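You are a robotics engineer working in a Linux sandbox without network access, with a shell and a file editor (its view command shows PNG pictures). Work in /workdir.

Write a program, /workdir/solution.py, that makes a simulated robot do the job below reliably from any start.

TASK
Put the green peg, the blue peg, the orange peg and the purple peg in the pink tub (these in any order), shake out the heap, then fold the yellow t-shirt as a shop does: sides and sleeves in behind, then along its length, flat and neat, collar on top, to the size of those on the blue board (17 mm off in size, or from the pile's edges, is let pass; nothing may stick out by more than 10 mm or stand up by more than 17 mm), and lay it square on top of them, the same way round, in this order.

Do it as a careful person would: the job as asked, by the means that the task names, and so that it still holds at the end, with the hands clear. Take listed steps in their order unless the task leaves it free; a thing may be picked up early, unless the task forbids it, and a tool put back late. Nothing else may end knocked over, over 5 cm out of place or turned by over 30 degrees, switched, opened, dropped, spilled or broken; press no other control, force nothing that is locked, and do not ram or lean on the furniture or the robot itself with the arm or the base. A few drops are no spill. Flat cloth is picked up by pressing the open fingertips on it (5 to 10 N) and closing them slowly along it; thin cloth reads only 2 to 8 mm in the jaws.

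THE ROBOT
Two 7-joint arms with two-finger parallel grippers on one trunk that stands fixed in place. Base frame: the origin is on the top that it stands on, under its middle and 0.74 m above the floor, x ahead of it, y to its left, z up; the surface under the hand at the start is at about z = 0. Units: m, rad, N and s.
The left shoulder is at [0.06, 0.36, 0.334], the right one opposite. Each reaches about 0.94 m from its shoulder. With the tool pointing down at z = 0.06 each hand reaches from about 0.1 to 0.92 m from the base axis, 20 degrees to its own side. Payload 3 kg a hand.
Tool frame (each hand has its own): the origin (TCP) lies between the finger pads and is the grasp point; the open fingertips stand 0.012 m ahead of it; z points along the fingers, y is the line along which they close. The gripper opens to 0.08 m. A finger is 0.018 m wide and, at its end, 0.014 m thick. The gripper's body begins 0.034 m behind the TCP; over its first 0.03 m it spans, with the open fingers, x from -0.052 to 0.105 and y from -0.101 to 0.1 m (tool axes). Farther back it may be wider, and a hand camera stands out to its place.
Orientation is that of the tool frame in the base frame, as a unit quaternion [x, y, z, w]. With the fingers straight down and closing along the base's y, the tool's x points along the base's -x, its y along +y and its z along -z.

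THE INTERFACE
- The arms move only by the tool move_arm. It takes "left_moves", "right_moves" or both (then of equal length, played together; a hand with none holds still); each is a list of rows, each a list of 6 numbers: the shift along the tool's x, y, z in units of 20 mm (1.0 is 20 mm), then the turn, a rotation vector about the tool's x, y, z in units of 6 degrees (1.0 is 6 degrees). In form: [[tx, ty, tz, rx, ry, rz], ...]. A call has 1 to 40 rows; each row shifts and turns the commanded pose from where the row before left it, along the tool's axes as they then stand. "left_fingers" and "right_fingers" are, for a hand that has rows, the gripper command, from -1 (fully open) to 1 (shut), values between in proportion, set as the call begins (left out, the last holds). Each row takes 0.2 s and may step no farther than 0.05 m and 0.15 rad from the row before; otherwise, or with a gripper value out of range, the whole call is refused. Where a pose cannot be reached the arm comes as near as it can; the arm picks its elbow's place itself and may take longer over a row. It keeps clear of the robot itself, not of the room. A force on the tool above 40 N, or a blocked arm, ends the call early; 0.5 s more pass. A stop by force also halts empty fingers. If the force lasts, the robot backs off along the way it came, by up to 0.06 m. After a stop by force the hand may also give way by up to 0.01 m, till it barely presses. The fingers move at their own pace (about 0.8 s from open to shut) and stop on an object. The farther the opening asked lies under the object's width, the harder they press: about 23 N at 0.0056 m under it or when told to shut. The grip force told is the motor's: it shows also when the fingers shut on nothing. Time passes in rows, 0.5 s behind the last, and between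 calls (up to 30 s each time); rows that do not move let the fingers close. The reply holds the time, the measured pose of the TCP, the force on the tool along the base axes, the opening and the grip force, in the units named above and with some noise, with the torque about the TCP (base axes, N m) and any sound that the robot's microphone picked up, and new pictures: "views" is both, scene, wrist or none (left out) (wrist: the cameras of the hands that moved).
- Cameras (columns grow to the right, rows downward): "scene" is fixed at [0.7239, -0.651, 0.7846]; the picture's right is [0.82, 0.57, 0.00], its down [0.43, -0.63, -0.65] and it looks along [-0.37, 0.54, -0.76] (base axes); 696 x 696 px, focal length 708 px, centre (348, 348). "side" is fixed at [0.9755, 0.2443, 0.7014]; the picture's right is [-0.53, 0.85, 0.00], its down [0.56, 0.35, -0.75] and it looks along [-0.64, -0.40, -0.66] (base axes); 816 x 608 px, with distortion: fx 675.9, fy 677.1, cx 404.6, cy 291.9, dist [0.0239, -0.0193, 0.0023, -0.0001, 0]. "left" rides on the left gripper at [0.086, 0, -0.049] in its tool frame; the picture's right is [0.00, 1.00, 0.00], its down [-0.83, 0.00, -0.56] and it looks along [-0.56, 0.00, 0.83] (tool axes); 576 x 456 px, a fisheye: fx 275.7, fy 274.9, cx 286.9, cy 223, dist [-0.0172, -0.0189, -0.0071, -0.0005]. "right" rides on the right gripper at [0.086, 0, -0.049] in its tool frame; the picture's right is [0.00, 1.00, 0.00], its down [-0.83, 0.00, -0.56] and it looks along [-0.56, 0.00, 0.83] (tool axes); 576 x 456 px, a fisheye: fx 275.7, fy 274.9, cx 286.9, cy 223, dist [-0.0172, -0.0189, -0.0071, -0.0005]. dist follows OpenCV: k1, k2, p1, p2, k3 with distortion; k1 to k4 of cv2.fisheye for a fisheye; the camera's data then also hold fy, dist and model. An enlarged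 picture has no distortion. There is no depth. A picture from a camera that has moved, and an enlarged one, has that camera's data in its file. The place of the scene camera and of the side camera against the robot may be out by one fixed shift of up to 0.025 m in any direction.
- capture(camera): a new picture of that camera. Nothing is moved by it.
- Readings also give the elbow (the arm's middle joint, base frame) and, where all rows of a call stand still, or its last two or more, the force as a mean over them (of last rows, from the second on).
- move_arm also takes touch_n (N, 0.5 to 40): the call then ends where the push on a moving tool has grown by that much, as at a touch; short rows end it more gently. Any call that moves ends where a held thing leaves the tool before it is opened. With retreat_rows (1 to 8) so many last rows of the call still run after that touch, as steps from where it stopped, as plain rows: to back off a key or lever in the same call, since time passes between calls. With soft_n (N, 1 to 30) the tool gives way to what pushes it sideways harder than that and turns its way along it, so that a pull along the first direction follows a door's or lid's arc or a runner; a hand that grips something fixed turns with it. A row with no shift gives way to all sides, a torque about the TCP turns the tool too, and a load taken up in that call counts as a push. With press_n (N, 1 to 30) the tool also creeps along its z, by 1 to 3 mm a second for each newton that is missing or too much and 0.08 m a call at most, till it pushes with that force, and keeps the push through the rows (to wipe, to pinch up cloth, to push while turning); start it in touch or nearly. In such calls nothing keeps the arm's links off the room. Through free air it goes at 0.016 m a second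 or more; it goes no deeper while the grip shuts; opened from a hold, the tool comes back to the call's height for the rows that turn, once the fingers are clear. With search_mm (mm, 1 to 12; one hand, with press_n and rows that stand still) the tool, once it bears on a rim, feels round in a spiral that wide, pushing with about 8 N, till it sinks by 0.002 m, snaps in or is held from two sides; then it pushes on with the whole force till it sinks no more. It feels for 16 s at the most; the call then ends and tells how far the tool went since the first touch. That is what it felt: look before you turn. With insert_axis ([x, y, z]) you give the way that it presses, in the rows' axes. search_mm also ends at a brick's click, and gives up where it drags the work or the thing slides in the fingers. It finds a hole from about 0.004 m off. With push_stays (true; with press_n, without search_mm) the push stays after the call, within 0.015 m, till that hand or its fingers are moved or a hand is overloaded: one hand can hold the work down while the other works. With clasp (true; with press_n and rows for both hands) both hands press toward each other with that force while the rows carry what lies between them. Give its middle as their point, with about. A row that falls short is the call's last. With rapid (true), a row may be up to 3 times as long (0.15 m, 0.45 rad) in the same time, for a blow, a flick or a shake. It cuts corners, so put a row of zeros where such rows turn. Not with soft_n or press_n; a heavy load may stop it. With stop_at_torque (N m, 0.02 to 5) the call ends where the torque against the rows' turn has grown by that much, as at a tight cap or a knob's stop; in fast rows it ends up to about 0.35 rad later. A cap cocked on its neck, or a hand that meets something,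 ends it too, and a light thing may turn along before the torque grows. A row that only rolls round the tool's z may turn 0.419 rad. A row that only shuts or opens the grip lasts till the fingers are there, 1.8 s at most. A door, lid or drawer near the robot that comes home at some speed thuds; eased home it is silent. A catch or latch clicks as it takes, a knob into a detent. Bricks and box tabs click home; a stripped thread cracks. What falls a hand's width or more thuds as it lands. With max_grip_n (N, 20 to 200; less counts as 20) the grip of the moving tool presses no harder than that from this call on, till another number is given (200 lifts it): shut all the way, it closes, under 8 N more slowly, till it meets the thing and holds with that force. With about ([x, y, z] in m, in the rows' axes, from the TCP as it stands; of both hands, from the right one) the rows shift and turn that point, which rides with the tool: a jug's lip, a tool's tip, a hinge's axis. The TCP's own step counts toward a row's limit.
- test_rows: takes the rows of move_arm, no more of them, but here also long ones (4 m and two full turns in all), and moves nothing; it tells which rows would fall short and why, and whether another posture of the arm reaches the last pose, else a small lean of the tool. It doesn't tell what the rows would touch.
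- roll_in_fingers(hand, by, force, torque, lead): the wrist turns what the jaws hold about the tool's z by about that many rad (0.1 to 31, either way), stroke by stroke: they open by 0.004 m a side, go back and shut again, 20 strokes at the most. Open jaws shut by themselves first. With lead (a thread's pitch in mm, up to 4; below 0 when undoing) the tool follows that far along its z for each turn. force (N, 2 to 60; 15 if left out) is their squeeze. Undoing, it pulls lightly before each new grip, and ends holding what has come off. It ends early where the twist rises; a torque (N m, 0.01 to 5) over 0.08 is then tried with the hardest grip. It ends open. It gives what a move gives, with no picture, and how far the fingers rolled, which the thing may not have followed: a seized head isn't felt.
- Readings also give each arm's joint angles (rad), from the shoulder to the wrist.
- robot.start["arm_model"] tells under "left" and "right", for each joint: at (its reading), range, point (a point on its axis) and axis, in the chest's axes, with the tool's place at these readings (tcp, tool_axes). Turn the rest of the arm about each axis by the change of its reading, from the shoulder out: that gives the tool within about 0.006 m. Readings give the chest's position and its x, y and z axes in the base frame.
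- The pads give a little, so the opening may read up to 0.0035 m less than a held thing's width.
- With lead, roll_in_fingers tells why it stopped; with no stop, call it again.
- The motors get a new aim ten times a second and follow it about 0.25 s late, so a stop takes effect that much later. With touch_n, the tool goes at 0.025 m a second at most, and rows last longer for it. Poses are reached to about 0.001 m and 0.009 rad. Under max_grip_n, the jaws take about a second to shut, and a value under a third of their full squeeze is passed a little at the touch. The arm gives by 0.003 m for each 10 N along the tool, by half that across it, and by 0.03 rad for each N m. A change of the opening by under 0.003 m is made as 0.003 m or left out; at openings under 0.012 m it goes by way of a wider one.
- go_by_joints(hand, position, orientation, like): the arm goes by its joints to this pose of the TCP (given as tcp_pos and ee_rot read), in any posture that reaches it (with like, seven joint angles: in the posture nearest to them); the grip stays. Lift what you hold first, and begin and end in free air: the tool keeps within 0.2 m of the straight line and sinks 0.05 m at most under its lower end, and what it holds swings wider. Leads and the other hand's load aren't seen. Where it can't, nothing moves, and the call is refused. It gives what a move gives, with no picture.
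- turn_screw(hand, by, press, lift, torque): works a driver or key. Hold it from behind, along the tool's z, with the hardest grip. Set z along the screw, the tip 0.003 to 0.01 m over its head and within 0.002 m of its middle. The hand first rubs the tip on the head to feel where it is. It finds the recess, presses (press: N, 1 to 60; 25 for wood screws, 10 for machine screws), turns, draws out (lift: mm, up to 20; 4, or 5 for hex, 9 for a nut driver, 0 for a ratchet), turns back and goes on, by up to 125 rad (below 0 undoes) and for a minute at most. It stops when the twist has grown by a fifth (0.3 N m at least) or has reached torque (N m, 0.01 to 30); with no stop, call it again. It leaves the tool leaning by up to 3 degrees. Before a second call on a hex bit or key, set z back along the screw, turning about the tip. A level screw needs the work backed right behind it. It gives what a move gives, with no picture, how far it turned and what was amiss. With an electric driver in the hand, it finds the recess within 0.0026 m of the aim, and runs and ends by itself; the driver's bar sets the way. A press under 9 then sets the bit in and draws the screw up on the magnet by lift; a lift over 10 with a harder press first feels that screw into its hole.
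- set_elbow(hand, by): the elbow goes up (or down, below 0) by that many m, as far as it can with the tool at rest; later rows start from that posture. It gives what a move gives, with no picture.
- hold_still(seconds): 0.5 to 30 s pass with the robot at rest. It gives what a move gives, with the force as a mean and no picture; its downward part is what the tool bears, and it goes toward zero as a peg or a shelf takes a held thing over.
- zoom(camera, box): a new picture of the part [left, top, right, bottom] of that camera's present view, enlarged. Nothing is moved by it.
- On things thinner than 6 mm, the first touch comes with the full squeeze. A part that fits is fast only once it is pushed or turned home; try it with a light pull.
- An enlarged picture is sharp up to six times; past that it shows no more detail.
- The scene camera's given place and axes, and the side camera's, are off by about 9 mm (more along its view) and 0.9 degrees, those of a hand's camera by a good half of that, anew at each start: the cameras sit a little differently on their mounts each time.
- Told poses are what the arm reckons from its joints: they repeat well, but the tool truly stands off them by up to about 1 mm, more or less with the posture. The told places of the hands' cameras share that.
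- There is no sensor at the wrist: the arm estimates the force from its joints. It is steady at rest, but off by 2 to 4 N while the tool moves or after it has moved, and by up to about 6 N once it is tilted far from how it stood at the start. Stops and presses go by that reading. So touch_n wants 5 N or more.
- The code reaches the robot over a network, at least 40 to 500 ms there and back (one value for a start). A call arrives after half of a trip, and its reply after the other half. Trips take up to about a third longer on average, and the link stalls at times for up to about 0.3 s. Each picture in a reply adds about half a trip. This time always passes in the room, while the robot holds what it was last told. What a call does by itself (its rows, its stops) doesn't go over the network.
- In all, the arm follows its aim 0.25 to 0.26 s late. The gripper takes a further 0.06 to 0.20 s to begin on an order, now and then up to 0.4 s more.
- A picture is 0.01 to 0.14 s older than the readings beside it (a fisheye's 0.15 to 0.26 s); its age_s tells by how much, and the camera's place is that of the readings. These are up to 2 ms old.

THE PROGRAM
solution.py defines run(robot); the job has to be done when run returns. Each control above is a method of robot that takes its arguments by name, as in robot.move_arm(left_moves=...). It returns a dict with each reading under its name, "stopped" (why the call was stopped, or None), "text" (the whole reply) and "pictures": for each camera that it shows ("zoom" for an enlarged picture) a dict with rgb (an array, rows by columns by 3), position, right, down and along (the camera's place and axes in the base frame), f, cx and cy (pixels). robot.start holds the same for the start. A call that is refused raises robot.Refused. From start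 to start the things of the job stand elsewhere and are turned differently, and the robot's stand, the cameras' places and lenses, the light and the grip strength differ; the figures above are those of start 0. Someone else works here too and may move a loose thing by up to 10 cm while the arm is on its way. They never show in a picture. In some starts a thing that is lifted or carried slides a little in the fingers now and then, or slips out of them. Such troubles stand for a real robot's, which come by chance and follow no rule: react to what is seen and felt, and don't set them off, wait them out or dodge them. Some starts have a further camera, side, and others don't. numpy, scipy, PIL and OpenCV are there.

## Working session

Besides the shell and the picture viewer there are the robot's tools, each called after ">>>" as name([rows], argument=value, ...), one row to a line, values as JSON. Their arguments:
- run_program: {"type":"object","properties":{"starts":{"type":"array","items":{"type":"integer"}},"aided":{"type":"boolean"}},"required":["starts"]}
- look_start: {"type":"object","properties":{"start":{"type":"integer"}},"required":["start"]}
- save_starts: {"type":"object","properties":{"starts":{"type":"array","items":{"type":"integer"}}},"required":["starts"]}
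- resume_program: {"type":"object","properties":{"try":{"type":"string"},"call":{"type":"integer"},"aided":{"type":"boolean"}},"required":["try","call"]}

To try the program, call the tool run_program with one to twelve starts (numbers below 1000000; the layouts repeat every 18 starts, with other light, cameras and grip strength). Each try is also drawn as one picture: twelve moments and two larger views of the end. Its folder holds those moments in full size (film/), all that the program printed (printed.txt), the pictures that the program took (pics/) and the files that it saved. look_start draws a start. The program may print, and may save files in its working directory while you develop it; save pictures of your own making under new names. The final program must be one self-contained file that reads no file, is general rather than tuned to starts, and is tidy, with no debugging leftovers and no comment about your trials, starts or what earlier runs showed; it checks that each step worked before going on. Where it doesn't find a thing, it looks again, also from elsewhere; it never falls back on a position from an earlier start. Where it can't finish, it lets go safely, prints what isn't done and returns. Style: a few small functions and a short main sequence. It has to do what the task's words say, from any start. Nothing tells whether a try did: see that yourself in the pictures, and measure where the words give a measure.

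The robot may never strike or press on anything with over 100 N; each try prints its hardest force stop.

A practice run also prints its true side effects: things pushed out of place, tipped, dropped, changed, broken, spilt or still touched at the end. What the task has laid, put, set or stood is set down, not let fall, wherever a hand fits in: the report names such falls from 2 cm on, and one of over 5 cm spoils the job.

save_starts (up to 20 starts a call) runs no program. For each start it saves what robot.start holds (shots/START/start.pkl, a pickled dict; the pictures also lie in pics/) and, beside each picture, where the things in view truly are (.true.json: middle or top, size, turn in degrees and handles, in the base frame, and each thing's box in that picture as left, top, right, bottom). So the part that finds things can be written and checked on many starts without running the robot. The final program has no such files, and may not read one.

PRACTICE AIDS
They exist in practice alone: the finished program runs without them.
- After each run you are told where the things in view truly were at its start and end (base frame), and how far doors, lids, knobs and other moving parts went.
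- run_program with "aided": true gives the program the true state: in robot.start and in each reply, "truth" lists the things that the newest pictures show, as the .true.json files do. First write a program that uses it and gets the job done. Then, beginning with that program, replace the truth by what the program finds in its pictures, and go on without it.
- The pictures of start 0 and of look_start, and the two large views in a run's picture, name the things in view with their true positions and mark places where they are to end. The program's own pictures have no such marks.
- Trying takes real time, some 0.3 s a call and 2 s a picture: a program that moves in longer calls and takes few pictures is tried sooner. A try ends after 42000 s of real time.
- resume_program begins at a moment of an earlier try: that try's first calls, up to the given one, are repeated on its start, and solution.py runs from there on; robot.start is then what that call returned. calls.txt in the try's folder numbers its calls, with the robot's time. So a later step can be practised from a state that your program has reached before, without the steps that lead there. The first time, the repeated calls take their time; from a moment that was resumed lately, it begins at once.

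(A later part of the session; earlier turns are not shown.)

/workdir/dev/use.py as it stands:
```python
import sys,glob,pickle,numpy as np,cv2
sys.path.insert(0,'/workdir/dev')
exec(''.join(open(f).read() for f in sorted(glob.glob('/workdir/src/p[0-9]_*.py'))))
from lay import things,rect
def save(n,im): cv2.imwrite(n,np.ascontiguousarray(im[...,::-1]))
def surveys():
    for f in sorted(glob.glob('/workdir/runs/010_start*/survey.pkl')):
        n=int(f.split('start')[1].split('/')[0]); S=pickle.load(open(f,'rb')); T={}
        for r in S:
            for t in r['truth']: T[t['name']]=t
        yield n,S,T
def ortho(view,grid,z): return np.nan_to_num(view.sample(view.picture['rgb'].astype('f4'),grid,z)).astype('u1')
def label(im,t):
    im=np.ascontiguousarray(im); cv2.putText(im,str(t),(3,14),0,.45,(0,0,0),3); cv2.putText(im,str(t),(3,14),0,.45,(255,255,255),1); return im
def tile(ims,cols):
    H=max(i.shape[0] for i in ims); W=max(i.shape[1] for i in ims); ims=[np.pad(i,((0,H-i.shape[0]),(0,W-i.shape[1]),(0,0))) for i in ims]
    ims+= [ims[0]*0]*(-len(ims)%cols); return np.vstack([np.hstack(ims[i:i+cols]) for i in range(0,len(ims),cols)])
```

```bash
cd /workdir; cat src/p6_cloth.py
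```

```text
# ---------------------------------------------------------------- handling cloth

ARMS_SPAN = 0.39
PINCH_Z = 0.0135
K = dict(len_gap=0.055, len_bite=0.016, len_z=0.033, roll=20, bite=0.035, gap=0.045, lean=50)


def cloth_in(view, grid, z=0.004):
    """The yellow shirt on a grid, its print included."""
    found = blobs(opened(view.shows(grid, z, "yellow") == 1, 1), 1500)
    if not found:
        raise Trouble("the shirt isn't in sight")
    return ndimage.binary_fill_holes(closed(found[0], 3))


class Outline:
    """The shirt's outline, measured along an axis from collar to hem and across it to the left."""

    def __init__(self, view, middle, yaw, z=0.004):
        self.view, self.z, self.yaw = view, z, yaw
        grid = grid_about(middle, 0.32, yaw)
        self.points = grid[cloth_in(view, grid, z)]
        self.middle = self.points.mean(0)
        self.turn_to(yaw)

    def turn_to(self, yaw):
        self.yaw, self.axes = yaw, heading(np.array([yaw, yaw + 90]))
        self.along, self.across = self.axes @ self.points.T

    def place(self, along, across):
        return np.array([along, across]) @ self.axes

    def ends(self, across, width=0.012):
        """Where the cloth begins and ends along the axis, on a line beside it."""
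        band = self.along[abs(self.across - across) < width / 2]
        if len(band) == 0:
            raise Trouble("the shirt isn't where it was laid")
        return np.array([band.min(), band.max()])

    def sides(self, first, last):
        """Stations along the axis, and the right and left edges there."""
        stations = np.arange(first, last, 0.01)
        bands = [self.across[abs(self.along - station) < 0.003] for station in stations]
        if min(map(len, bands)) == 0:
            raise Trouble("the shirt isn't where it was laid")
        return stations, np.array([[band.min(), band.max()] for band in bands])

    def square_up(self, near, far, weights=(0.5, 0.5)):
        """Turn the axis along the side edges between two distances from the hem; gives the edges."""
        for turn in (True, True, False):
            hem = np.percentile(self.along, 99)
            stations, edges = self.sides(hem - far, hem - near)
            if turn:
                self.turn_to(self.yaw + np.degrees(np.arctan(np.polyfit(stations, edges @ weights, 1)[0])))
        return np.median(edges, 0)

    def tip(self, yaw, radius=0.035):
        """The middle of the cloth round its farthest point in a direction."""
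        farthest = self.points[np.argmax(self.points @ heading(yaw))]
        return self.points[norm(self.points - farthest) < radius].mean(0)


def holds_cloth(arms, hand):
    return 0.0015 < arms.opening(hand) < 0.03


def check_hold(arms, hands):
    if not all(holds_cloth(arms, hand) for hand in hands):
        raise Trouble("the cloth isn't in the fingers")


def pinch(work, ways, gap, press=False):
    """Pinch the cloth at each way's first waypoint; gives the rest of the ways, fitted to the room."""
    arms = work.arms
    ways = work.approach({hand: [raised(way[0], way[0][2] + 0.1), *way] for hand, way in ways.items()}, (1,), gap)
    for way in ways.values():
        way[1, 2] += 0.012 * (np.cos(np.radians(way[1, 4])) - 1) + 0.009 * abs(np.sin(np.radians(way[1, 4])))
    arms.follow({hand: [way[1] + [0, 0, rise, 0, 0, 0] for rise in (0.03, 0.012, 0.004, 0)] for hand, way in ways.items()})
    if press:
        arms.play({hand: np.tile(arms.pose(hand), (8, 1)) for hand in ways}, press_n=8)
        arms.shut(ways, max_grip_n=25, press_n=8)
    else:
        arms.shut(ways, 0.0015, max_grip_n=25)
    check_hold(arms, ways)
    return part(ways, 2)


def lay_down(arms, ways, opening=0.016):
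    """Follow the ways to the third last waypoint, open there, and stroke the held edge flat on the way out."""
    arms.follow(part(ways, 0, -2), step=0.04)
    check_hold(arms, ways)
    arms.follow(part(ways, -3, -2), opening=opening)
    arms.follow(part(ways, -2, -1), step=0.012)
    arms.follow({hand: [way[-2] + [0, 0, 0.03, 0, 0, 0], way[-1]] for hand, way in ways.items()})


def leaning(yaw, toward, lean):
    """Yaw, pitch and roll of a hand whose body leans toward a bearing."""
    return np.r_[yaw, lean * heading(yaw - toward)]


def laying(end, travel, drop, yaw, z, lean=25.0, floor=0.0):
    """Waypoints that lay cloth which hangs by drop so that the fingers finish at end, stroke it, and rise."""
    way = [pose_at(end - heading(travel) * (h - z), floor + h, yaw) for h in np.linspace(drop, 0.06, 3 if drop > 0.2 else 2)]
    beyond, tilt = end + 0.045 * heading(travel), leaning(yaw, travel, lean)
    return way + [pose_at(end, floor + z, *tilt), pose_at(beyond, floor + z, *tilt), pose_at(beyond, floor + 0.12, yaw)]


def near(yaw, other):
    """The same line of closing, counted nearest to another."""
    return other + wrap(2 * (yaw - other)) / 2


def shake(arms, yaw):
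    """Flick what hangs between the hands to and fro."""
    offsets = [np.r_[out * heading(yaw), up, 0, 0, 0] for out, up in
               ((0.055, 0.045), (-0.045, 0), (0.055, 0.045), (-0.045, 0), (0.035, 0.04), (0, 0), (0, 0), (0, 0))]
    arms.play({hand: arms.pose(hand) + offsets for hand in HANDS}, rapid=True)
    check_hold(arms, HANDS)


# ---------------------------------------------------------------- shaking out

SIDES = {"left": 1, "right": -1}
# A t-shirt's rough outline, from the middle of its hem, and where the hands will work on it.
SHIRT = np.array([[along, side * across] for side in (1, -1) for along, across in
                  [(0, 0), (0, 0.08), (0, 0.156), (-0.06, 0.156), (-0.12, 0.156), (-0.18, 0.156), (-0.27, 0.2),
                   (-0.33, 0.2), (-0.39, 0.125), (-0.44, 0.055), (-0.15, 0.06), (-0.3, 0.08)]])
STANCES = [((-0.44, 0.14, 0.5), (-0.44, -0.14, 0.5)), ((0, 0.14, 0.02), (0, -0.14, 0.02)),
           ((0, 0.09, 0.02), (-0.395, 0.09, 0.02)), ((0, -0.09, 0.02), (-0.395, -0.09, 0.02))]


def choose_site(table):
    """The hem's middle and the axis of the place with the most room for the flat shirt, in reach of both hands."""
    hems, best = TABLE[::3, ::3][table.room[::3, ::3] > 0.01], []
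    for yaw in range(-10, 91, 5):
        axes = heading(np.array([yaw, yaw + 90]))
        score = table.read(table.room, hems[:, None] + SHIRT @ axes).min(1).clip(None, 0.06)
        top = np.argsort(-score)[:400]
        for stance in STANCES:
            poses = {hand: np.c_[hems[top] + place[:2] @ axes, np.tile([place[2], 0, 0, 0], (len(top), 1))]
                     for hand, place in zip(HANDS, np.array(stance))}
            for hand, pose in poses.items():
                pose[:, 3] = bearing(pose[:, :2] - SHOULDER[hand][:2]) + WRIST_MIDDLE[hand]
                score[top] = np.min([score[top], reach_margin(hand, pose) + 0.03, norm(pose[:, :2]) - 0.15], 0)
            score[top] = np.minimum(score[top], arms_apart(poses) + 0.03)
        best.append((score[top].max(), yaw, hems[top[score[top].argmax()]]))
    return max(best, key=lambda entry: entry[0])[:0:-1]


def pull_out(work, heap):
    """Draw the heap's end toward the left hand; gives where the heap's middle and its long axis then lie."""
    yaw = bearing(np.linalg.eigh(np.cov(heap.points.T))[1][:, 1])
    yaw = near(yaw, bearing(SHOULDER["left"][:2] - heap.middle))
    tip = heap.tip(yaw)
    ends = grid_about(tip, 0.3, cell=0.01).reshape(-1, 2)
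    ends = ends[(abs(norm(ends - tip) - 0.24) < 0.02) & (norm(ends - heap.tip(yaw + 180)) > 0.35)]
    score = [work.table.read(work.table.room, tip + (ends - tip) * share) - 0.05 for share in (0.5, 0.75, 1)]
    for hand in HANDS:
        out = norm(ends - SHOULDER[hand][:2])
        score += [0.76 - out, out - 0.27]
    end = ends[np.argmax(np.min(score, 0))]
    drawn = yaw + wrap(bearing(end - heap.middle) - yaw)
    way = [pose_at(tip, PINCH_Z, yaw), pose_at(tip, 0.06, yaw), pose_at((tip + end) / 2, 0.12, (yaw + drawn) / 2),
           pose_at(end - 0.03 * heading(drawn), 0.06, drawn), pose_at(end, 0.024, drawn),
           pose_at(end + 0.03 * heading(drawn), 0.024, drawn), pose_at(end + 0.03 * heading(drawn), 0.12, drawn)]
    lay_down(work.arms, pinch(work, {best_hand(work.table, way): way}, 0.05), 0.04)
    return (end + heap.tip(yaw + 180)) / 2, bearing(end - heap.tip(yaw + 180))


def spread(work, drawn, hem, yaw):
    """Lift the shirt by its two ends, stretch it, shake it, and lay it down toward the robot."""
    arms, ways, across = work.arms, {}, heading(yaw + 90)
    for hand, side in SIDES.items():
        tip = drawn.tip(drawn.yaw + 90 - 90 * side)
        start = yaw + 90 + wrap(drawn.yaw - yaw - 90)
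        line = hem + side * across * ARMS_SPAN / 2
        held = line - side * across * 0.03 - 0.2 * heading(yaw)
        ways[hand] = [pose_at(tip, PINCH_Z, start), pose_at(tip, 0.2, start), pose_at(0.7 * tip + 0.3 * held, 0.45, 0.7 * start + 0.3 * (yaw + 90)),
                      pose_at(held, 0.46, yaw + 90), *laying(line - 0.31 * heading(yaw), yaw + 180, 0.37, yaw + 90, 0.04, 0)]
        for pose in ways[hand][-3:]:
            pose[:2] = hem + side * 0.165 * across - 0.31 * heading(yaw)
    ways = pinch(work, ways, 0.05)
    arms.follow(part(ways, 0, 3))
    check_hold(arms, HANDS)
    arms.follow({hand: [way[2] + np.r_[SIDES[hand] * 0.08 * across, 0, 0, 0, 0]] for hand, way in ways.items()}, step=0.01, touch_n=5)
    span = (arms.pose("left") - arms.pose("right"))[:2] @ across - 0.015
    for hand, way in ways.items():
        way[2:-4, :2] += np.outer(SIDES[hand] * span / 2 - (way[2:-4, :2] - hem) @ across, across)
    arms.follow(part(ways, 2, 3))
    shake(arms, yaw)
    lay_down(arms, part(ways, 3), 0.06)


def lay_flat(work, shirt, hem, yaw):
    """Lift the shirt by its hem's corners, shake it, and lay it out with the collar toward the robot."""
    arms, ways, grips = work.arms, {}, {}
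    edges = shirt.square_up(0.02, 0.14)
    for hand, side in SIDES.items():
        across = edges[(side + 1) // 2] - side * 0.014
        grips[hand] = shirt.place(shirt.ends(across - side * 0.008)[1] - 0.0035, across)
    span = norm(grips["left"] - grips["right"]) - 0.003
    for hand, side in SIDES.items():
        end = hem + side * heading(yaw + 90) * span / 2 - 0.026 * heading(yaw)
        ways[hand] = [pose_at(grips[hand], PINCH_Z, shirt.yaw + 90), pose_at(grips[hand] - 0.12 * shirt.axes[0], 0.25, shirt.yaw + 90),
                      pose_at(end - 0.22 * heading(yaw), 0.5, yaw + 90), *laying(end, yaw, 0.47, yaw + 90, 0.023)]
    ways = pinch(work, ways, 0.045)
    arms.follow(part(ways, 0, 2))
    shake(arms, yaw)
    lay_down(arms, part(ways, 2))


# ---------------------------------------------------------------- folding

def under_ways(grips, outward, drop, yaw, gap, z, shift=0.0, pinch_z=PINCH_Z):
    """Ways that lift the cloth on a line, so that what lies beyond it hangs, and lay it back with that part underneath."""
    return {hand: [pose_at(grip, pinch_z, yaw), pose_at(grip - 0.015 * heading(outward), 0.06, yaw),
                   *laying(grip + (shift + 0.003 - gap / 2) * heading(outward), outward, drop, yaw, z)]
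            for hand, grip in grips.items()}


def side_ways(shirt, side, at_hem, at_shoulder, shift=0.0):
    """Ways that fold a side in behind, on the line through two places across the shirt."""
    grips = {"left": shirt.place(shirt.ends(at_hem)[1] - 0.014, at_hem),
             "right": shirt.place(shirt.ends(at_shoulder)[0] + 0.02, at_shoulder)}
    return under_ways(grips, shirt.yaw + 90 * side, 0.16, shirt.yaw, 0.055, 0.026, shift)


def fold_first_side(work, shirt):
    """Fold the side that has more room, and draw the shirt that way if the other needs it; gives the side."""
    middle, options = shirt.square_up(0.03, 0.2).mean(), []
    for shift, side in itertools.product(np.arange(0, 0.045, 0.01), (1, -1)):
        first = side_ways(shirt, side, middle + side * 0.084, middle + side * 0.09, shift)
        second = side_ways(shirt, -side, middle - side * 0.084, middle - side * 0.09)
        second = {hand: [way[0] + np.r_[side * (shift - 0.005) * shirt.axes[1], 0, 0, 0, 0]] for hand, way in second.items()}
        options.append((max(fitted(work.table, ways, (0,))[1] for ways in (first, second)) + 0.02 * shift, side, first))
        if options[-1][0] < 0.004:
            break
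    _, side, ways = min(options, key=lambda option: option[0])
    lay_down(work.arms, pinch(work, ways, 0.055))
    return side


def fold_second_side(work, shirt, side):
    """Fold the other side to the pile's width."""
    done = (1 - side) // 2
    shirt.square_up(0.01, 0.4, np.eye(2)[done])
    hem = np.percentile(shirt.along, 99)
    at_hem, at_shoulder = (np.median(shirt.sides(hem - far, hem - far + 0.04)[1][:, done]) for far in (0.05, 0.4))
    lay_down(work.arms, pinch(work, side_ways(shirt, side, at_hem + side * 0.174, at_shoulder + side * 0.184), 0.055))


def fold_length(work, strip, length):
    """Fold what lies more than a length from the collar in behind, farther out where the arms need that."""
    line = np.percentile(strip.along, 0.02) + length
    edges = np.median(strip.sides(line - 0.02, line + 0.02)[1], 0)
    grips = {"left": strip.place(line, edges[1] - K["len_bite"]), "right": strip.place(line, edges[0] + K["len_bite"])}
    options = []
    for shift in (0.01, 0.06, 0.11, 0.16):
        ways = under_ways(grips, strip.yaw, length + 0.035, strip.yaw + 90, K["len_gap"], K["len_z"], shift, 0.026)
        for hand, side in SIDES.items():
            ways[hand] = np.array(ways[hand]) + np.r_[0, 0, 0, 0, leaning(strip.yaw + 90, strip.yaw + 90 * side, 17)[1:]]
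            ways[hand][2:4, :2] -= 0.015 * strip.axes[0]
        options.append((fitted(work.table, ways, (0,))[1] + 0.01 * shift, ways))
        if options[-1][0] < 0.006:
            break
    ways = min(options, key=lambda option: option[0])[1]
    lay_down(work.arms, pinch(work, ways, K["len_gap"], press=True), 0.022)
    return np.mean([way[-3, :2] for way in ways.values()], 0) - 0.09 * strip.axes[0]


def stack(work, packet, pile):
    """Lift the folded shirt by the middle of its fold and lay it on the pile."""
    across = np.median(packet.sides(*np.percentile(packet.along, [30, 90]))[1].mean(1))
    collar, fold = np.percentile(packet.along, 0.02), packet.ends(across)[1]
    grip, yaw = packet.place(fold - K["bite"] + K["gap"] / 2, across), packet.yaw + wrap(pile.yaw - packet.yaw) + 90
    end = pile.middle + ((fold - collar) / 2 - 0.025) * heading(pile.yaw)
    lay = laying(end, pile.yaw, fold - collar + 0.01, yaw, 0.034, K["lean"], pile.top)
    for pose, share in zip(lay, (0.4, 0.5, 0.8)):
        pose[3:] = leaning(yaw, pile.yaw, share * K["lean"])
    for pose in lay[:2]:
        pose[:2] -= 0.015 * heading(pile.yaw)
    way = [pose_at(grip, 0.036 - 0.0003 * K["roll"], *leaning(packet.yaw + 90, packet.yaw, K["roll"])),
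           pose_at(grip - 0.04 * packet.axes[0], 0.1, packet.yaw + 90), pose_at(grip - 0.16 * packet.axes[0], 0.33, packet.yaw + 90),
           pose_at(lay[0][:2] + 0.05 * packet.axes[0] - 0.1 * packet.axes[1], 0.33, yaw), raised(lay[0], 0.32), *lay]
    lay_down(work.arms, pinch(work, {best_hand(work.table, way): way}, K["gap"], press=True), 0.028)


def do_shirt(work, views):
    work.arms.table = Table(views, np.vstack([UNDERSIDE, FINGERS]))
    pile = Pile(views)
    work.table.mark(pile)
    hem, yaw = choose_site(work.table)
    middle = TABLE[blobs(covered(views, TABLE, 0.02, "yellow"))[0]].mean(0)
    middle, line = pull_out(work, Outline(work.look(middle, 0.2, 0.45), middle, 0))
    spread(work, Outline(work.look(middle), middle, line), hem, yaw)
    middle = hem - 0.22 * heading(yaw)
    lay_flat(work, Outline(work.look(middle), middle, yaw), hem, yaw)
    shirt = Outline(work.look(middle), middle, yaw)
    side = fold_first_side(work, shirt)
    shirt = Outline(work.look(middle), middle, shirt.yaw)
    fold_second_side(work, shirt, -side)
    strip = Outline(work.look(middle), middle, shirt.yaw)
    strip.square_up(0.03, 0.38)
    middle = fold_length(work, strip, 0.23)
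    pile = Pile(views + [work.look(pile.middle, 0.2, 0.42)])
    packet = Outline(work.look(middle, 0.2, 0.42), middle, strip.yaw, 0.01)
    packet.square_up(0.02, 0.17)
    stack(work, packet, pile)
    work.look(pile.middle, 0.2, 0.42)


def run(robot):
    work = Work(robot)
    do_shirt(work, put_pegs_away(work))
```

```bash
cd /workdir; cat dev/log.py; cat dev/t_lay.py
```

```text
# ---- dev: logging
import os, sys, time, pickle, traceback
START = int(os.getcwd().split('start')[-1]) if 'start' in os.getcwd() else 0
LOG = open('log.txt', 'w'); T0 = time.time(); DEV = dict(n=0, shots=True)
def log(*a): print(*a, file=LOG, flush=True)
def stack_names(): return '/'.join([f.name for f in traceback.extract_stack() if f.filename == __file__ or 'solution' in f.filename][2:-2][-4:])
def shirt_truth(r):
    for t in r.get('truth') or []:
        if t['name'] == 'yellow t-shirt': return {k: v for k, v in t.items() if k not in ('name', 'box')}
class Spy:
    def __init__(s, robot): s.r, s.start, s.Refused = robot, robot.start, robot.Refused
    def __getattr__(s, name):
        def call(**k):
            DEV['n'] += 1; where = stack_names()
            if DEV['shots'] and name == 'move_arm' and k.get('views') == 'none' and ('max_grip_n' in k or 'rapid' in k or DEV.pop('snap', 0)): k['views'] = 'both'
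            try: r = getattr(s.r, name)(**k)
            except s.Refused as e: log(DEV['n'], name, where, 'REFUSED', e); raise
            line = f"{DEV['n']} {name} {where} t={r.get('time')} real={time.time() - T0:.0f} {r.get('stopped') or ''}"
            for h in HANDS:
                if h + '_moves' in k and name == 'move_arm':
                    e = (Rotation.from_quat(r[h + '_ee_rot']) * DOWN.inv()).as_euler('ZYX', degrees=True).round().astype(int).tolist()
                    line += f" | {h[0]}{len(k.get(h + '_moves', []))} {r[h + '_tcp_pos']} {e} F{r[h + '_force']} g{r[h + '_finger_gap']} {r[h + '_grip_force']} el{np.round(r[h + '_elbow'], 2).tolist()}"
            log(line)
            extra = [l for l in r.get('text', '').split('\n') if l and l.split(':')[0].split('_')[-1] not in ('time', 'pos', 'rot', 'force', 'torque', 'gap', 'joint angles', 'elbow', 'chest position', 'chest axes', 'mean force') and 'joints allow' not in l]
            if extra: log('      ', extra)
            if r.get('pictures') and shirt_truth(r) and 'peg' not in where and 'survey' not in where:
                DEV['truth'] = shirt_truth(r); log('      SHIRT', DEV['truth'])
            return r
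        return call
_look = Work.look
def look_saved(s, middle, *a, **k):
    v = _look(s, middle, *a, **k); t = DEV.get('truth') or {}
    pickle.dump((v.picture, v.hand, v.tool.as_quat(), s.eyes.error, s.eyes.table_colour, middle, t), open(f"look{DEV['n']:03d}.pkl", 'wb'))
    return v
Work.look = look_saved
_app = Work.approach
def plan_logged(s, ways, upright, opening):
    W = _app(s, ways, upright, opening); log('   PLAN lack %.3f' % tilted(s.table, W, upright, 0)[1])
    for h in W: log('      ', h, [[*q[:3].round(3).tolist(), *q[3:].round().astype(int).tolist()] for q in W[h]])
    return W
Work.approach = plan_logged
_lay = lay_down
def lay_snapped(arms, ways, *a, **k):
    if DEV['shots']:
        z = next(iter(ways.values()))[:-2, 2]; top = max([i for i in range(len(z)) if z[i] > z.max() - 0.045])
        DEV['snap'] = 1; arms.follow(part(ways, 0, top + 1), step=0.04); ways = part(ways, top + 1); DEV['snap'] = 1
    return _lay(arms, ways, *a, **k)
lay_down = lay_snapped
_run = run
def run(robot):
    K.update(VARIANTS.get(START, {})); log(K)
    try: (MAIN or _run)(Spy(robot))
    except Exception as e:
        log(traceback.format_exc()); print('STOP', DEV['n'], repr(e), [f.name for f in traceback.extract_tb(e.__traceback__)][2:])
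    print('calls', DEV['n'], 'real %.0f' % (time.time() - T0))
MAIN = None; VARIANTS = {}
from use import *
import use,time
D=pickle.load(open('maps.pkl','rb'))
def mound(mask,top): return (top-3*0.003*ndimage.distance_transform_edt(~mask)).clip(0)
def table_for(k):
    room,height,mid,size,yaw,hem,ax,T=D[k]; t=Table.__new__(Table); t.underside=UNDERSIDE; t.room=room
    t.height=np.max([mound(height>0.06,0.06),mound(inside(TABLE,mid,size,yaw),0.07)],0); return t,mid,size,yaw,hem,ax
def lay_ways(mid,yaw,inits,w=0.077):
    W={}
    for h,side in SIDES.items():
        way=[]
        for a,z in ((-0.125,0.31),(-0.125,0.27),(-0.07,0.215),(-0.01,0.16),(0.045,0.11),(0.09,0.085),(0.135,0.085)):
            xy=mid+a*heading(yaw)+side*w*heading(yaw+90); d,m=inits[h](xy,a)
            way.append(pose_at(xy,z,*leaning(yaw+90,d,m)))
        W[h]=way
    return W
if __name__=='__main__':
  use.POSTS[1:,3]=float(sys.argv[1])
  for k in D:
    if k==5: continue
    t,mid,size,yaw,hem,ax=table_for(k); t0=time.time()
    for name,inits in dict(radial=dict(left=lambda xy,a:(bearing(xy-SHOULDER['left'][:2]),30),right=lambda xy,a:(yaw-90,35)),
                   ahead=dict(left=lambda xy,a:(yaw-20,50),right=lambda xy,a:(yaw-110,25))).items():
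        P=fitted(t,lay_ways(mid,yaw,inits)); p=P[0]
        print(k,name,'lack',[round(q.lack,3) for q in P],'cost %.0f'%p.cost,'t %.1f'%(time.time()-t0),{h[0]:[(int(wrap(q[3]-yaw)),int(q[4]),int(q[5])) for q in p.ways[h][[1,3,5]]] for h in HANDS})
```

```bash
cd /workdir; cat dev/dry.py dev/synth.py dev/fake.py dev/use.py dev/ed.py dev/t_looks.py; cat dev/x4.py; nproc
```

```text
import use
from use import *
exec(open('synth.py').read(),use.__dict__)
class Robot:
    class Refused(Exception): pass
    def __init__(s,start): s.start=s.r=dict(start); s.n=0; s.t=0
    def move_arm(s,**k):
        s.n+=1; r=s.r=dict(s.r); r['text']=''; r['stopped']='touch' if 'touch_n' in k else None; m=3 if k.get('rapid') else 1
        L=[len(k[h+'_moves']) for h in HANDS if h+'_moves' in k]; assert len(set(L))==1 and 1<=L[0]<=40,L
        for h in HANDS:
            p,R=np.array(r[h+'_tcp_pos']),Rotation.from_quat(r[h+'_ee_rot']); bad=None
            for i,row in enumerate(k.get(h+'_moves',[])[:(5 if 'touch_n' in k else 40)]):
                t,w=np.array(row[:3])*0.02,np.radians(np.array(row[3:])*6)
                assert norm(t)<=0.05*m and norm(w)<=0.15*m,('step',s.n,h,i,t,w)
                p=p+R.apply(t); R=R*Rotation.from_rotvec(w); q=unwound(h,np.r_[p,(R*DOWN.inv()).as_euler('ZYX',degrees=True)])[None]
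                mm=[reach_margin(h,q)[0]+0.012,body_margin(q)[0]+0.015,s.work.table.headroom(q)[0]+0.002]
                if min(mm)<0 and (bad is None or min(mm)<bad[0]): bad=(round(min(mm),3),int(np.argmin(mm)),i,q[0].round(2).tolist())
            if bad: print('   !!',s.n,sys._getframe(3).f_code.co_name,sys._getframe(4).f_code.co_name,h,bad)
            r[h+'_tcp_pos']=p; r[h+'_ee_rot']=R.as_quat()
            if h+'_fingers' in k: r[h+'_finger_gap']=max(0.004,0.04*(1-k[h+'_fingers'])); r[h+'_grip_force']=30*(k[h+'_fingers']==1)
        s.t+=0.2*L[0]+0.8; return r
    def test_rows(s,**k):
        assert all(len(v)<=40 and norm(np.array(v)[:,:3]).sum()*0.02<4 for v in k.values()); return {'text':''}
    def zoom(s,**k): return {'pictures':{'zoom':s.r['pictures']['left']}}
only=[int(a) for a in sys.argv[1:] if a.isdigit()]; verbose='v' in sys.argv
for a in sys.argv[1:]:
    if '=' in a: K[a.split('=')[0]]=eval(a.split('=')[1])
keep={k:use.__dict__[k] for k in('choose_site','pull_out','fold_first_side','pinch')}; init=Outline.__init__; look=Work.look; plan=Work.approach
for n,S,T in surveys():
    if only and n%18 not in only: continue
    use.__dict__.update(keep); Outline.__init__=init; use.synth_patch({})
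    rb=Robot(S[-1]); w=rb.work=Work(rb); V=[w.eyes.view(r,h) for r in S for h in HANDS]
    def lk(s,middle,*a):
        look(s,middle,*a); g=grid_about(middle,0.15,0,0.01); return min(V,key=lambda v:np.isnan(v.shows(g,0,'table')).mean()*5+norm(v.mount()[0][:2]-middle))
    def pl(s,ways,upright,opening):
        W,lack=fitted(s.table,ways,upright); name=sys._getframe(3).f_code.co_name
        if verbose or lack>0.004: print('  ',name,'lack %.3f'%lack,{h:[tuple(q[3:].round().astype(int).tolist()) for q in W[h]] for h in W} if verbose else '')
        return plan(s,ways,upright,opening)
    Work.look=lk; Work.approach=pl; w.arms.table=Table(V,UNDERSIDE); tub=find_tub(V)
    print(n%18,[(lambda r:(r[0][0],r[1][1,4].round(),r[1][4,4].round()))(peg_ways(w,sightings_of(V,c)[0][1:],tub,i)) for i,c in enumerate(PEGS)] if 'p' in sys.argv else '')
    try: do_shirt(w,V)
    except Trouble as e:
        import traceback; print('   TROUBLE',e,[f.name for f in traceback.extract_tb(e.__traceback__)])
    print('   calls',rb.n,'time %.0f'%rb.t)

# ---- dev: synthetic outlines for dry runs
def synth_patch(state):
    def poly(P,origin,yaw):
        P=np.array(P); g=grid_about([0,0],0.5,0); m=np.zeros(g.shape[:2],'u1')
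        cv2.fillPoly(m,[((P-g[0,0])/CELL)[:,::-1].round().astype('i4')],1); return origin+g[m>0]@heading(np.array([yaw,yaw+90]))
    sym=lambda H:H+[(a,-c) for a,c in H[::-1]]
    half=[(0,.156),(-.26,.156),(-.27,.2),(-.33,.2),(-.39,.125),(-.446,.055)]; cut=[(0,.092),(-.42,.092),(-.446,.055)]
    real=Outline.__init__; cs=choose_site; po=pull_out
    def site(t): state['site']=cs(t); return state['site']
    def pull(w,h): state['heap']=h; state['drawn']=po(w,h); return state['drawn']
    ff=fold_first_side; pn=pinch
    def first(w,sh):
        state['side']=ff(w,sh); W=state['ways']['left']; state['shift']=(W[-3][:2]-W[0][:2])+0.0245*state['side']*sh.axes[1]
        print('   first side',state['side'],'shift %.3f'%norm(state['shift'])); return state['side']
    def pin(w,ways,*a,**k): state['ways']=ways; return pn(w,ways,*a,**k)
    globals().update(fold_first_side=first,pinch=pin,choose_site=site,pull_out=pull,check_hold=lambda *a:None)
    def init(s,view,middle,yaw,z=0.004):
        k=state['k']=state.get('k',-1)+1; hem,ax=state['site']
        if k==0: return real(s,view,middle,yaw,z)
        if k==1:
            m,l=state['drawn']; far=state['heap'].tip(l+180); L=norm(m-far)+0.015
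            s.points=poly([(L,.02),(L,-.02),(0,-.1),(-L,-.03),(-L,.03),(0,.1)],m,l)
        else: s.points=poly([sym([(0,.156),(-.25,.156),(-.27,.2),(-.3,.2)]),sym(half),cut+[(a,-c) for a,c in half[::-1]],sym(cut),sym([(-.218,.092)]+cut[1:])][k-2]*np.array([1,state.get('side',1)]),hem+state.get('shift',0),ax)
        if k==6: s.points=s.points-s.points.mean(0)+middle
        s.view=view; s.middle=s.points.mean(0); s.turn_to(yaw)
    Outline.__init__=init
"""dry run: python3 dev/fake.py startnumber  (checks row limits, reach, hand distance; no physics)"""
import sys,os,pickle,runpy,numpy as np
from scipy.spatial.transform import Rotation as Rot
n=int(sys.argv[1]); os.makedirs(f'/tmp/fk_start{n}',exist_ok=True); os.chdir(f'/tmp/fk_start{n}')
import json,glob
M=runpy.run_path('/workdir/solution.py'); 
SH={'left':np.array([0.06,0.36,0.334]),'right':np.array([0.06,-0.36,0.334])}
def reach(h,p,R):
    z=R.apply([0,0,1]); f=p-0.207*z-SH[h]; r=np.array([f[0],f[1],0]); r-=z*(r@z); r/=np.linalg.norm(r)
    x=R.apply([-1,0,0]); rel=(np.degrees(np.arctan2(x[1],x[0])-np.arctan2(f[1],f[0]))-(-47 if h=='left' else 45)+180)%360-180
    return np.linalg.norm(f-0.088*r),rel
class Robot:
    class Refused(Exception): pass
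    def __init__(s):
        s.start=pickle.load(open(f'/workdir/shots/{n%18}/start.pkl','rb')); d={}
        for f in glob.glob(f'/workdir/shots/{n%18}/pics/*.true.json'):
            for t in json.load(open(f))['things']: d[t['name']]=t
        s.start['truth']=list(d.values()); s.r=dict(s.start); s.n=0
    def move_arm(s,**k):
        s.n+=1; r=s.r=dict(s.r); m=3 if k.get('rapid') else 1; tr={}
        L=[len(k[h+'_moves']) for h in SH if h+'_moves' in k]; assert len(set(L))==1 and 1<=L[0]<=40,L
        for h in SH:
            p,R=np.array(r[h+'_tcp_pos']),Rot.from_quat(r[h+'_ee_rot']); tr[h]=[]; bad=None
            for i,row in enumerate(k.get(h+'_moves',[[0]*6]*L[0])):
                t,w=np.array(row[:3])*0.02,np.radians(np.array(row[3:])*6)
                assert np.linalg.norm(t)<=0.05*m and np.linalg.norm(w)<=0.15*m,('step',s.n,h,i,t,w)
                p=p+R.apply(t); R=R*Rot.from_rotvec(w); d,rel=reach(h,p,R); tr[h].append(p)
                if not 0.185<d<0.705 or abs(rel)>158 or np.hypot(*p[:2])<0.16: bad=bad or (i,p.round(3),round(d,3),round(rel))
            if bad: print('!!REACH',s.n,h,bad)
            r[h+'_tcp_pos']=p.round(4).tolist(); r[h+'_ee_rot']=R.as_quat().tolist()
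            if h+'_fingers' in k: assert -1<=k[h+'_fingers']<=1; r[h+'_finger_gap']=max(0.004,0.04*(1-k[h+'_fingers']))
        dm=np.linalg.norm(np.array(tr['left'])-tr['right'],axis=1).min()
        if dm<0.24: print('!!CLOSE',s.n,round(dm,3))
        r['time']+=0.2*L[0]+0.8
        if 'FAKE' in M: M['FAKE'](s)
        return r
    def capture(s,camera): return s.r
    def zoom(s,camera,box): return {'pictures':{'zoom':s.r['pictures'][camera]}}
    def hold_still(s,seconds): return s.r
M['run'](Robot())
import sys,glob,pickle,numpy as np,cv2
sys.path.insert(0,'/workdir/dev')
exec(''.join(open(f).read() for f in sorted(glob.glob('/workdir/src/p[0-9]_*.py'))))
from lay import things,rect
def save(n,im): cv2.imwrite(n,np.ascontiguousarray(im[...,::-1]))
def surveys():
    for f in sorted(glob.glob('/workdir/runs/010_start*/survey.pkl')):
        n=int(f.split('start')[1].split('/')[0]); S=pickle.load(open(f,'rb')); T={}
        for r in S:
            for t in r['truth']: T[t['name']]=t
        yield n,S,T
def ortho(view,grid,z): return np.nan_to_num(view.sample(view.picture['rgb'].astype('f4'),grid,z)).astype('u1')
def label(im,t):
    im=np.ascontiguousarray(im); cv2.putText(im,str(t),(3,14),0,.45,(0,0,0),3); cv2.putText(im,str(t),(3,14),0,.45,(255,255,255),1); return im
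def tile(ims,cols):
    H=max(i.shape[0] for i in ims); W=max(i.shape[1] for i in ims); ims=[np.pad(i,((0,H-i.shape[0]),(0,W-i.shape[1]),(0,0))) for i in ims]
    ims+= [ims[0]*0]*(-len(ims)%cols); return np.vstack([np.hstack(ims[i:i+cols]) for i in range(0,len(ims),cols)])
import os; os.chdir('/workdir')
def sub(f,a,b,c=1):
    s=open(f).read(); assert a in s,(f,a); open(f,'w').write(s.replace(a,b,c))
def between(f,a,b,new):
    s=open(f).read(); i=s.index(a); j=s.index(b,i) if b else len(s); open(f,'w').write(s[:i]+new+s[j:])
P1,P2,P3,P4,P5,P6='src/p1_core.py','src/p2_eyes.py','src/p3_things.py','src/p4_work.py','src/p5_pegs.py','src/p6_cloth.py'
from looks import *
# t_looks.py run yaw half first [last]: ortho tiles of the looks, 1 px = 1.25 mm
ims=[]
for spec in sys.argv[4:]:
    run,sel=spec.split(':'); L=looks(run)
    for i in map(int,sel.split(',')):
        if i>=len(L): continue
        v,m,t=L[i]; c=np.array(t['centre'][:2]) if t and norm(np.array(t['centre'][:2])-m)<0.15 else m
        g=grid_about(c,float(sys.argv[2]),float(sys.argv[1]),float(sys.argv[2])/190); z=t['centre'][2] if t and c is not m else 0.05
        im=np.ascontiguousarray(ortho(v,g,z)[::-1,::-1]); s=0.05*190/float(sys.argv[2])
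        for k in range(-8,9):
            p=int(round(190+k*s)); cv2.line(im,(p,375),(p,380),(255,255,255),1); cv2.line(im,(0,p),(5,p),(255,255,255),1)
        ims.append(label(im,f"{run[-3:]}:{i} top {t.get('top_z')}"))
save('v/a.jpg',tile(ims,int(sys.argv[3])))
VARIANTS = {}
def MAIN(robot):
    work = Work(robot); arms = work.arms; DEV['shots'] = False; rng = np.random.default_rng(START); out = []; raw = robot.r
    def rand_pose(h, xy, z, yaw, lean):
        R = Rotation.from_rotvec(lean * np.sqrt(rng.random()) * np.r_[heading(rng.uniform(0, 360)), 0], degrees=True) * Rotation.from_euler('Z', yaw, degrees=True)
        return unwound(h, pose_at(xy, z, *R.as_euler('ZYX', degrees=True)))
    def test(ways, n):
        lead = interpolate({h: [arms.pose(h), raised(w[0], 0.3), w[0]] for h, w in ways.items()}, 0.3, 0.8); k = len(lead['left'])
        paths = {h: np.vstack([lead[h], w[1:]])[:40] for h, w in ways.items()}
        try: text = raw.test_rows(**arms.rows(paths))['text']
        except raw.Refused as e: text = 'REFUSED ' + str(e)
        out.append((n, k, paths, text))
    home = {'left': pose_at((0.46, 0.26), 0.3, -45), 'right': pose_at((0.46, -0.26), 0.3, 45)}
    arms.travel({h: unwound(h, p) for h, p in home.items()})
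    t0 = time.time(); mode = START % 6
    while time.time() - t0 < 500:
        if mode < 4:
            c = np.array([rng.uniform(0.38, 0.55), rng.uniform(-0.15, 0.15)]); d = rng.uniform(40, 150); z = rng.uniform(0.05, 0.3)
            yl, yr = (d + rng.choice([0, 180, 0, 180, 90, -90]) + rng.normal(0, 20) for _ in 'ab'); lean = rng.choice([15, 35, 55])
            L = rand_pose('left', c + 0.08 * heading(d), z, yl, lean); R = rand_pose('right', c, z + rng.normal(0, 0.01), yr, lean)
            r = np.arange(0.36, -0.06, -0.006); P = {'left': np.tile(L, (len(r), 1)), 'right': R - np.c_[r[:, None] * heading(d), np.zeros((len(r), 4))]}
            a = arms_apart(P); i = np.argmax(a < 0.04); P = part(P, i, i + 22)
            if a.min() > 0.04 or min(reach_margin(h, P[h]).min() for h in HANDS) < 0.01 or body_margin(P['right']).min() < 0.02: continue
            test(P, ('apart', 0))
        elif mode == 4:
            d = rng.uniform(-80, 40); r = np.arange(0.24, 0.06, -0.006); z = rng.uniform(0.07, 0.3)
            R = Rotation.from_rotvec(rng.uniform(30, 75) * np.r_[heading(d + 90 + rng.normal(0, 25)), 0], degrees=True) * Rotation.from_euler('Z', d + rng.uniform(-100, 100), degrees=True)
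            L = np.array([unwound('left', pose_at(SHOULDER['left'][:2] + q * heading(d), z, *R.as_euler('ZYX', degrees=True))) for q in r])
            if reach_margin('left', L[:20]).min() < 0: continue
            test({'left': L, 'right': np.tile(arms.pose('right') + [0, -0.2, 0, 0, 0, 0], (len(r), 1))}, ('base', 0))
        else:
            h = rng.choice(HANDS); d = rng.uniform(-75, 50) if h == 'right' else rng.uniform(-50, 60); r = np.arange(0.27, 0.05, -0.007); p = rand_pose(h, 0.27 * heading(d), rng.uniform(0.02, 0.4), rng.uniform(0, 360), 40)
            Q = np.array([pose_at(q * heading(d), *p[2:]) for q in r]); o = HANDS[h == 'left']
            if reach_margin(h, Q[:24]).min() < 0.005: continue
            test({h: Q, o: np.tile(arms.pose(o) + [0, 0.2 * SIDES[o], 0, 0, 0, 0], (len(r), 1))}, ('mast', h))
    pickle.dump(out, open('oracle.pkl', 'wb')); print(len(out))
2
```

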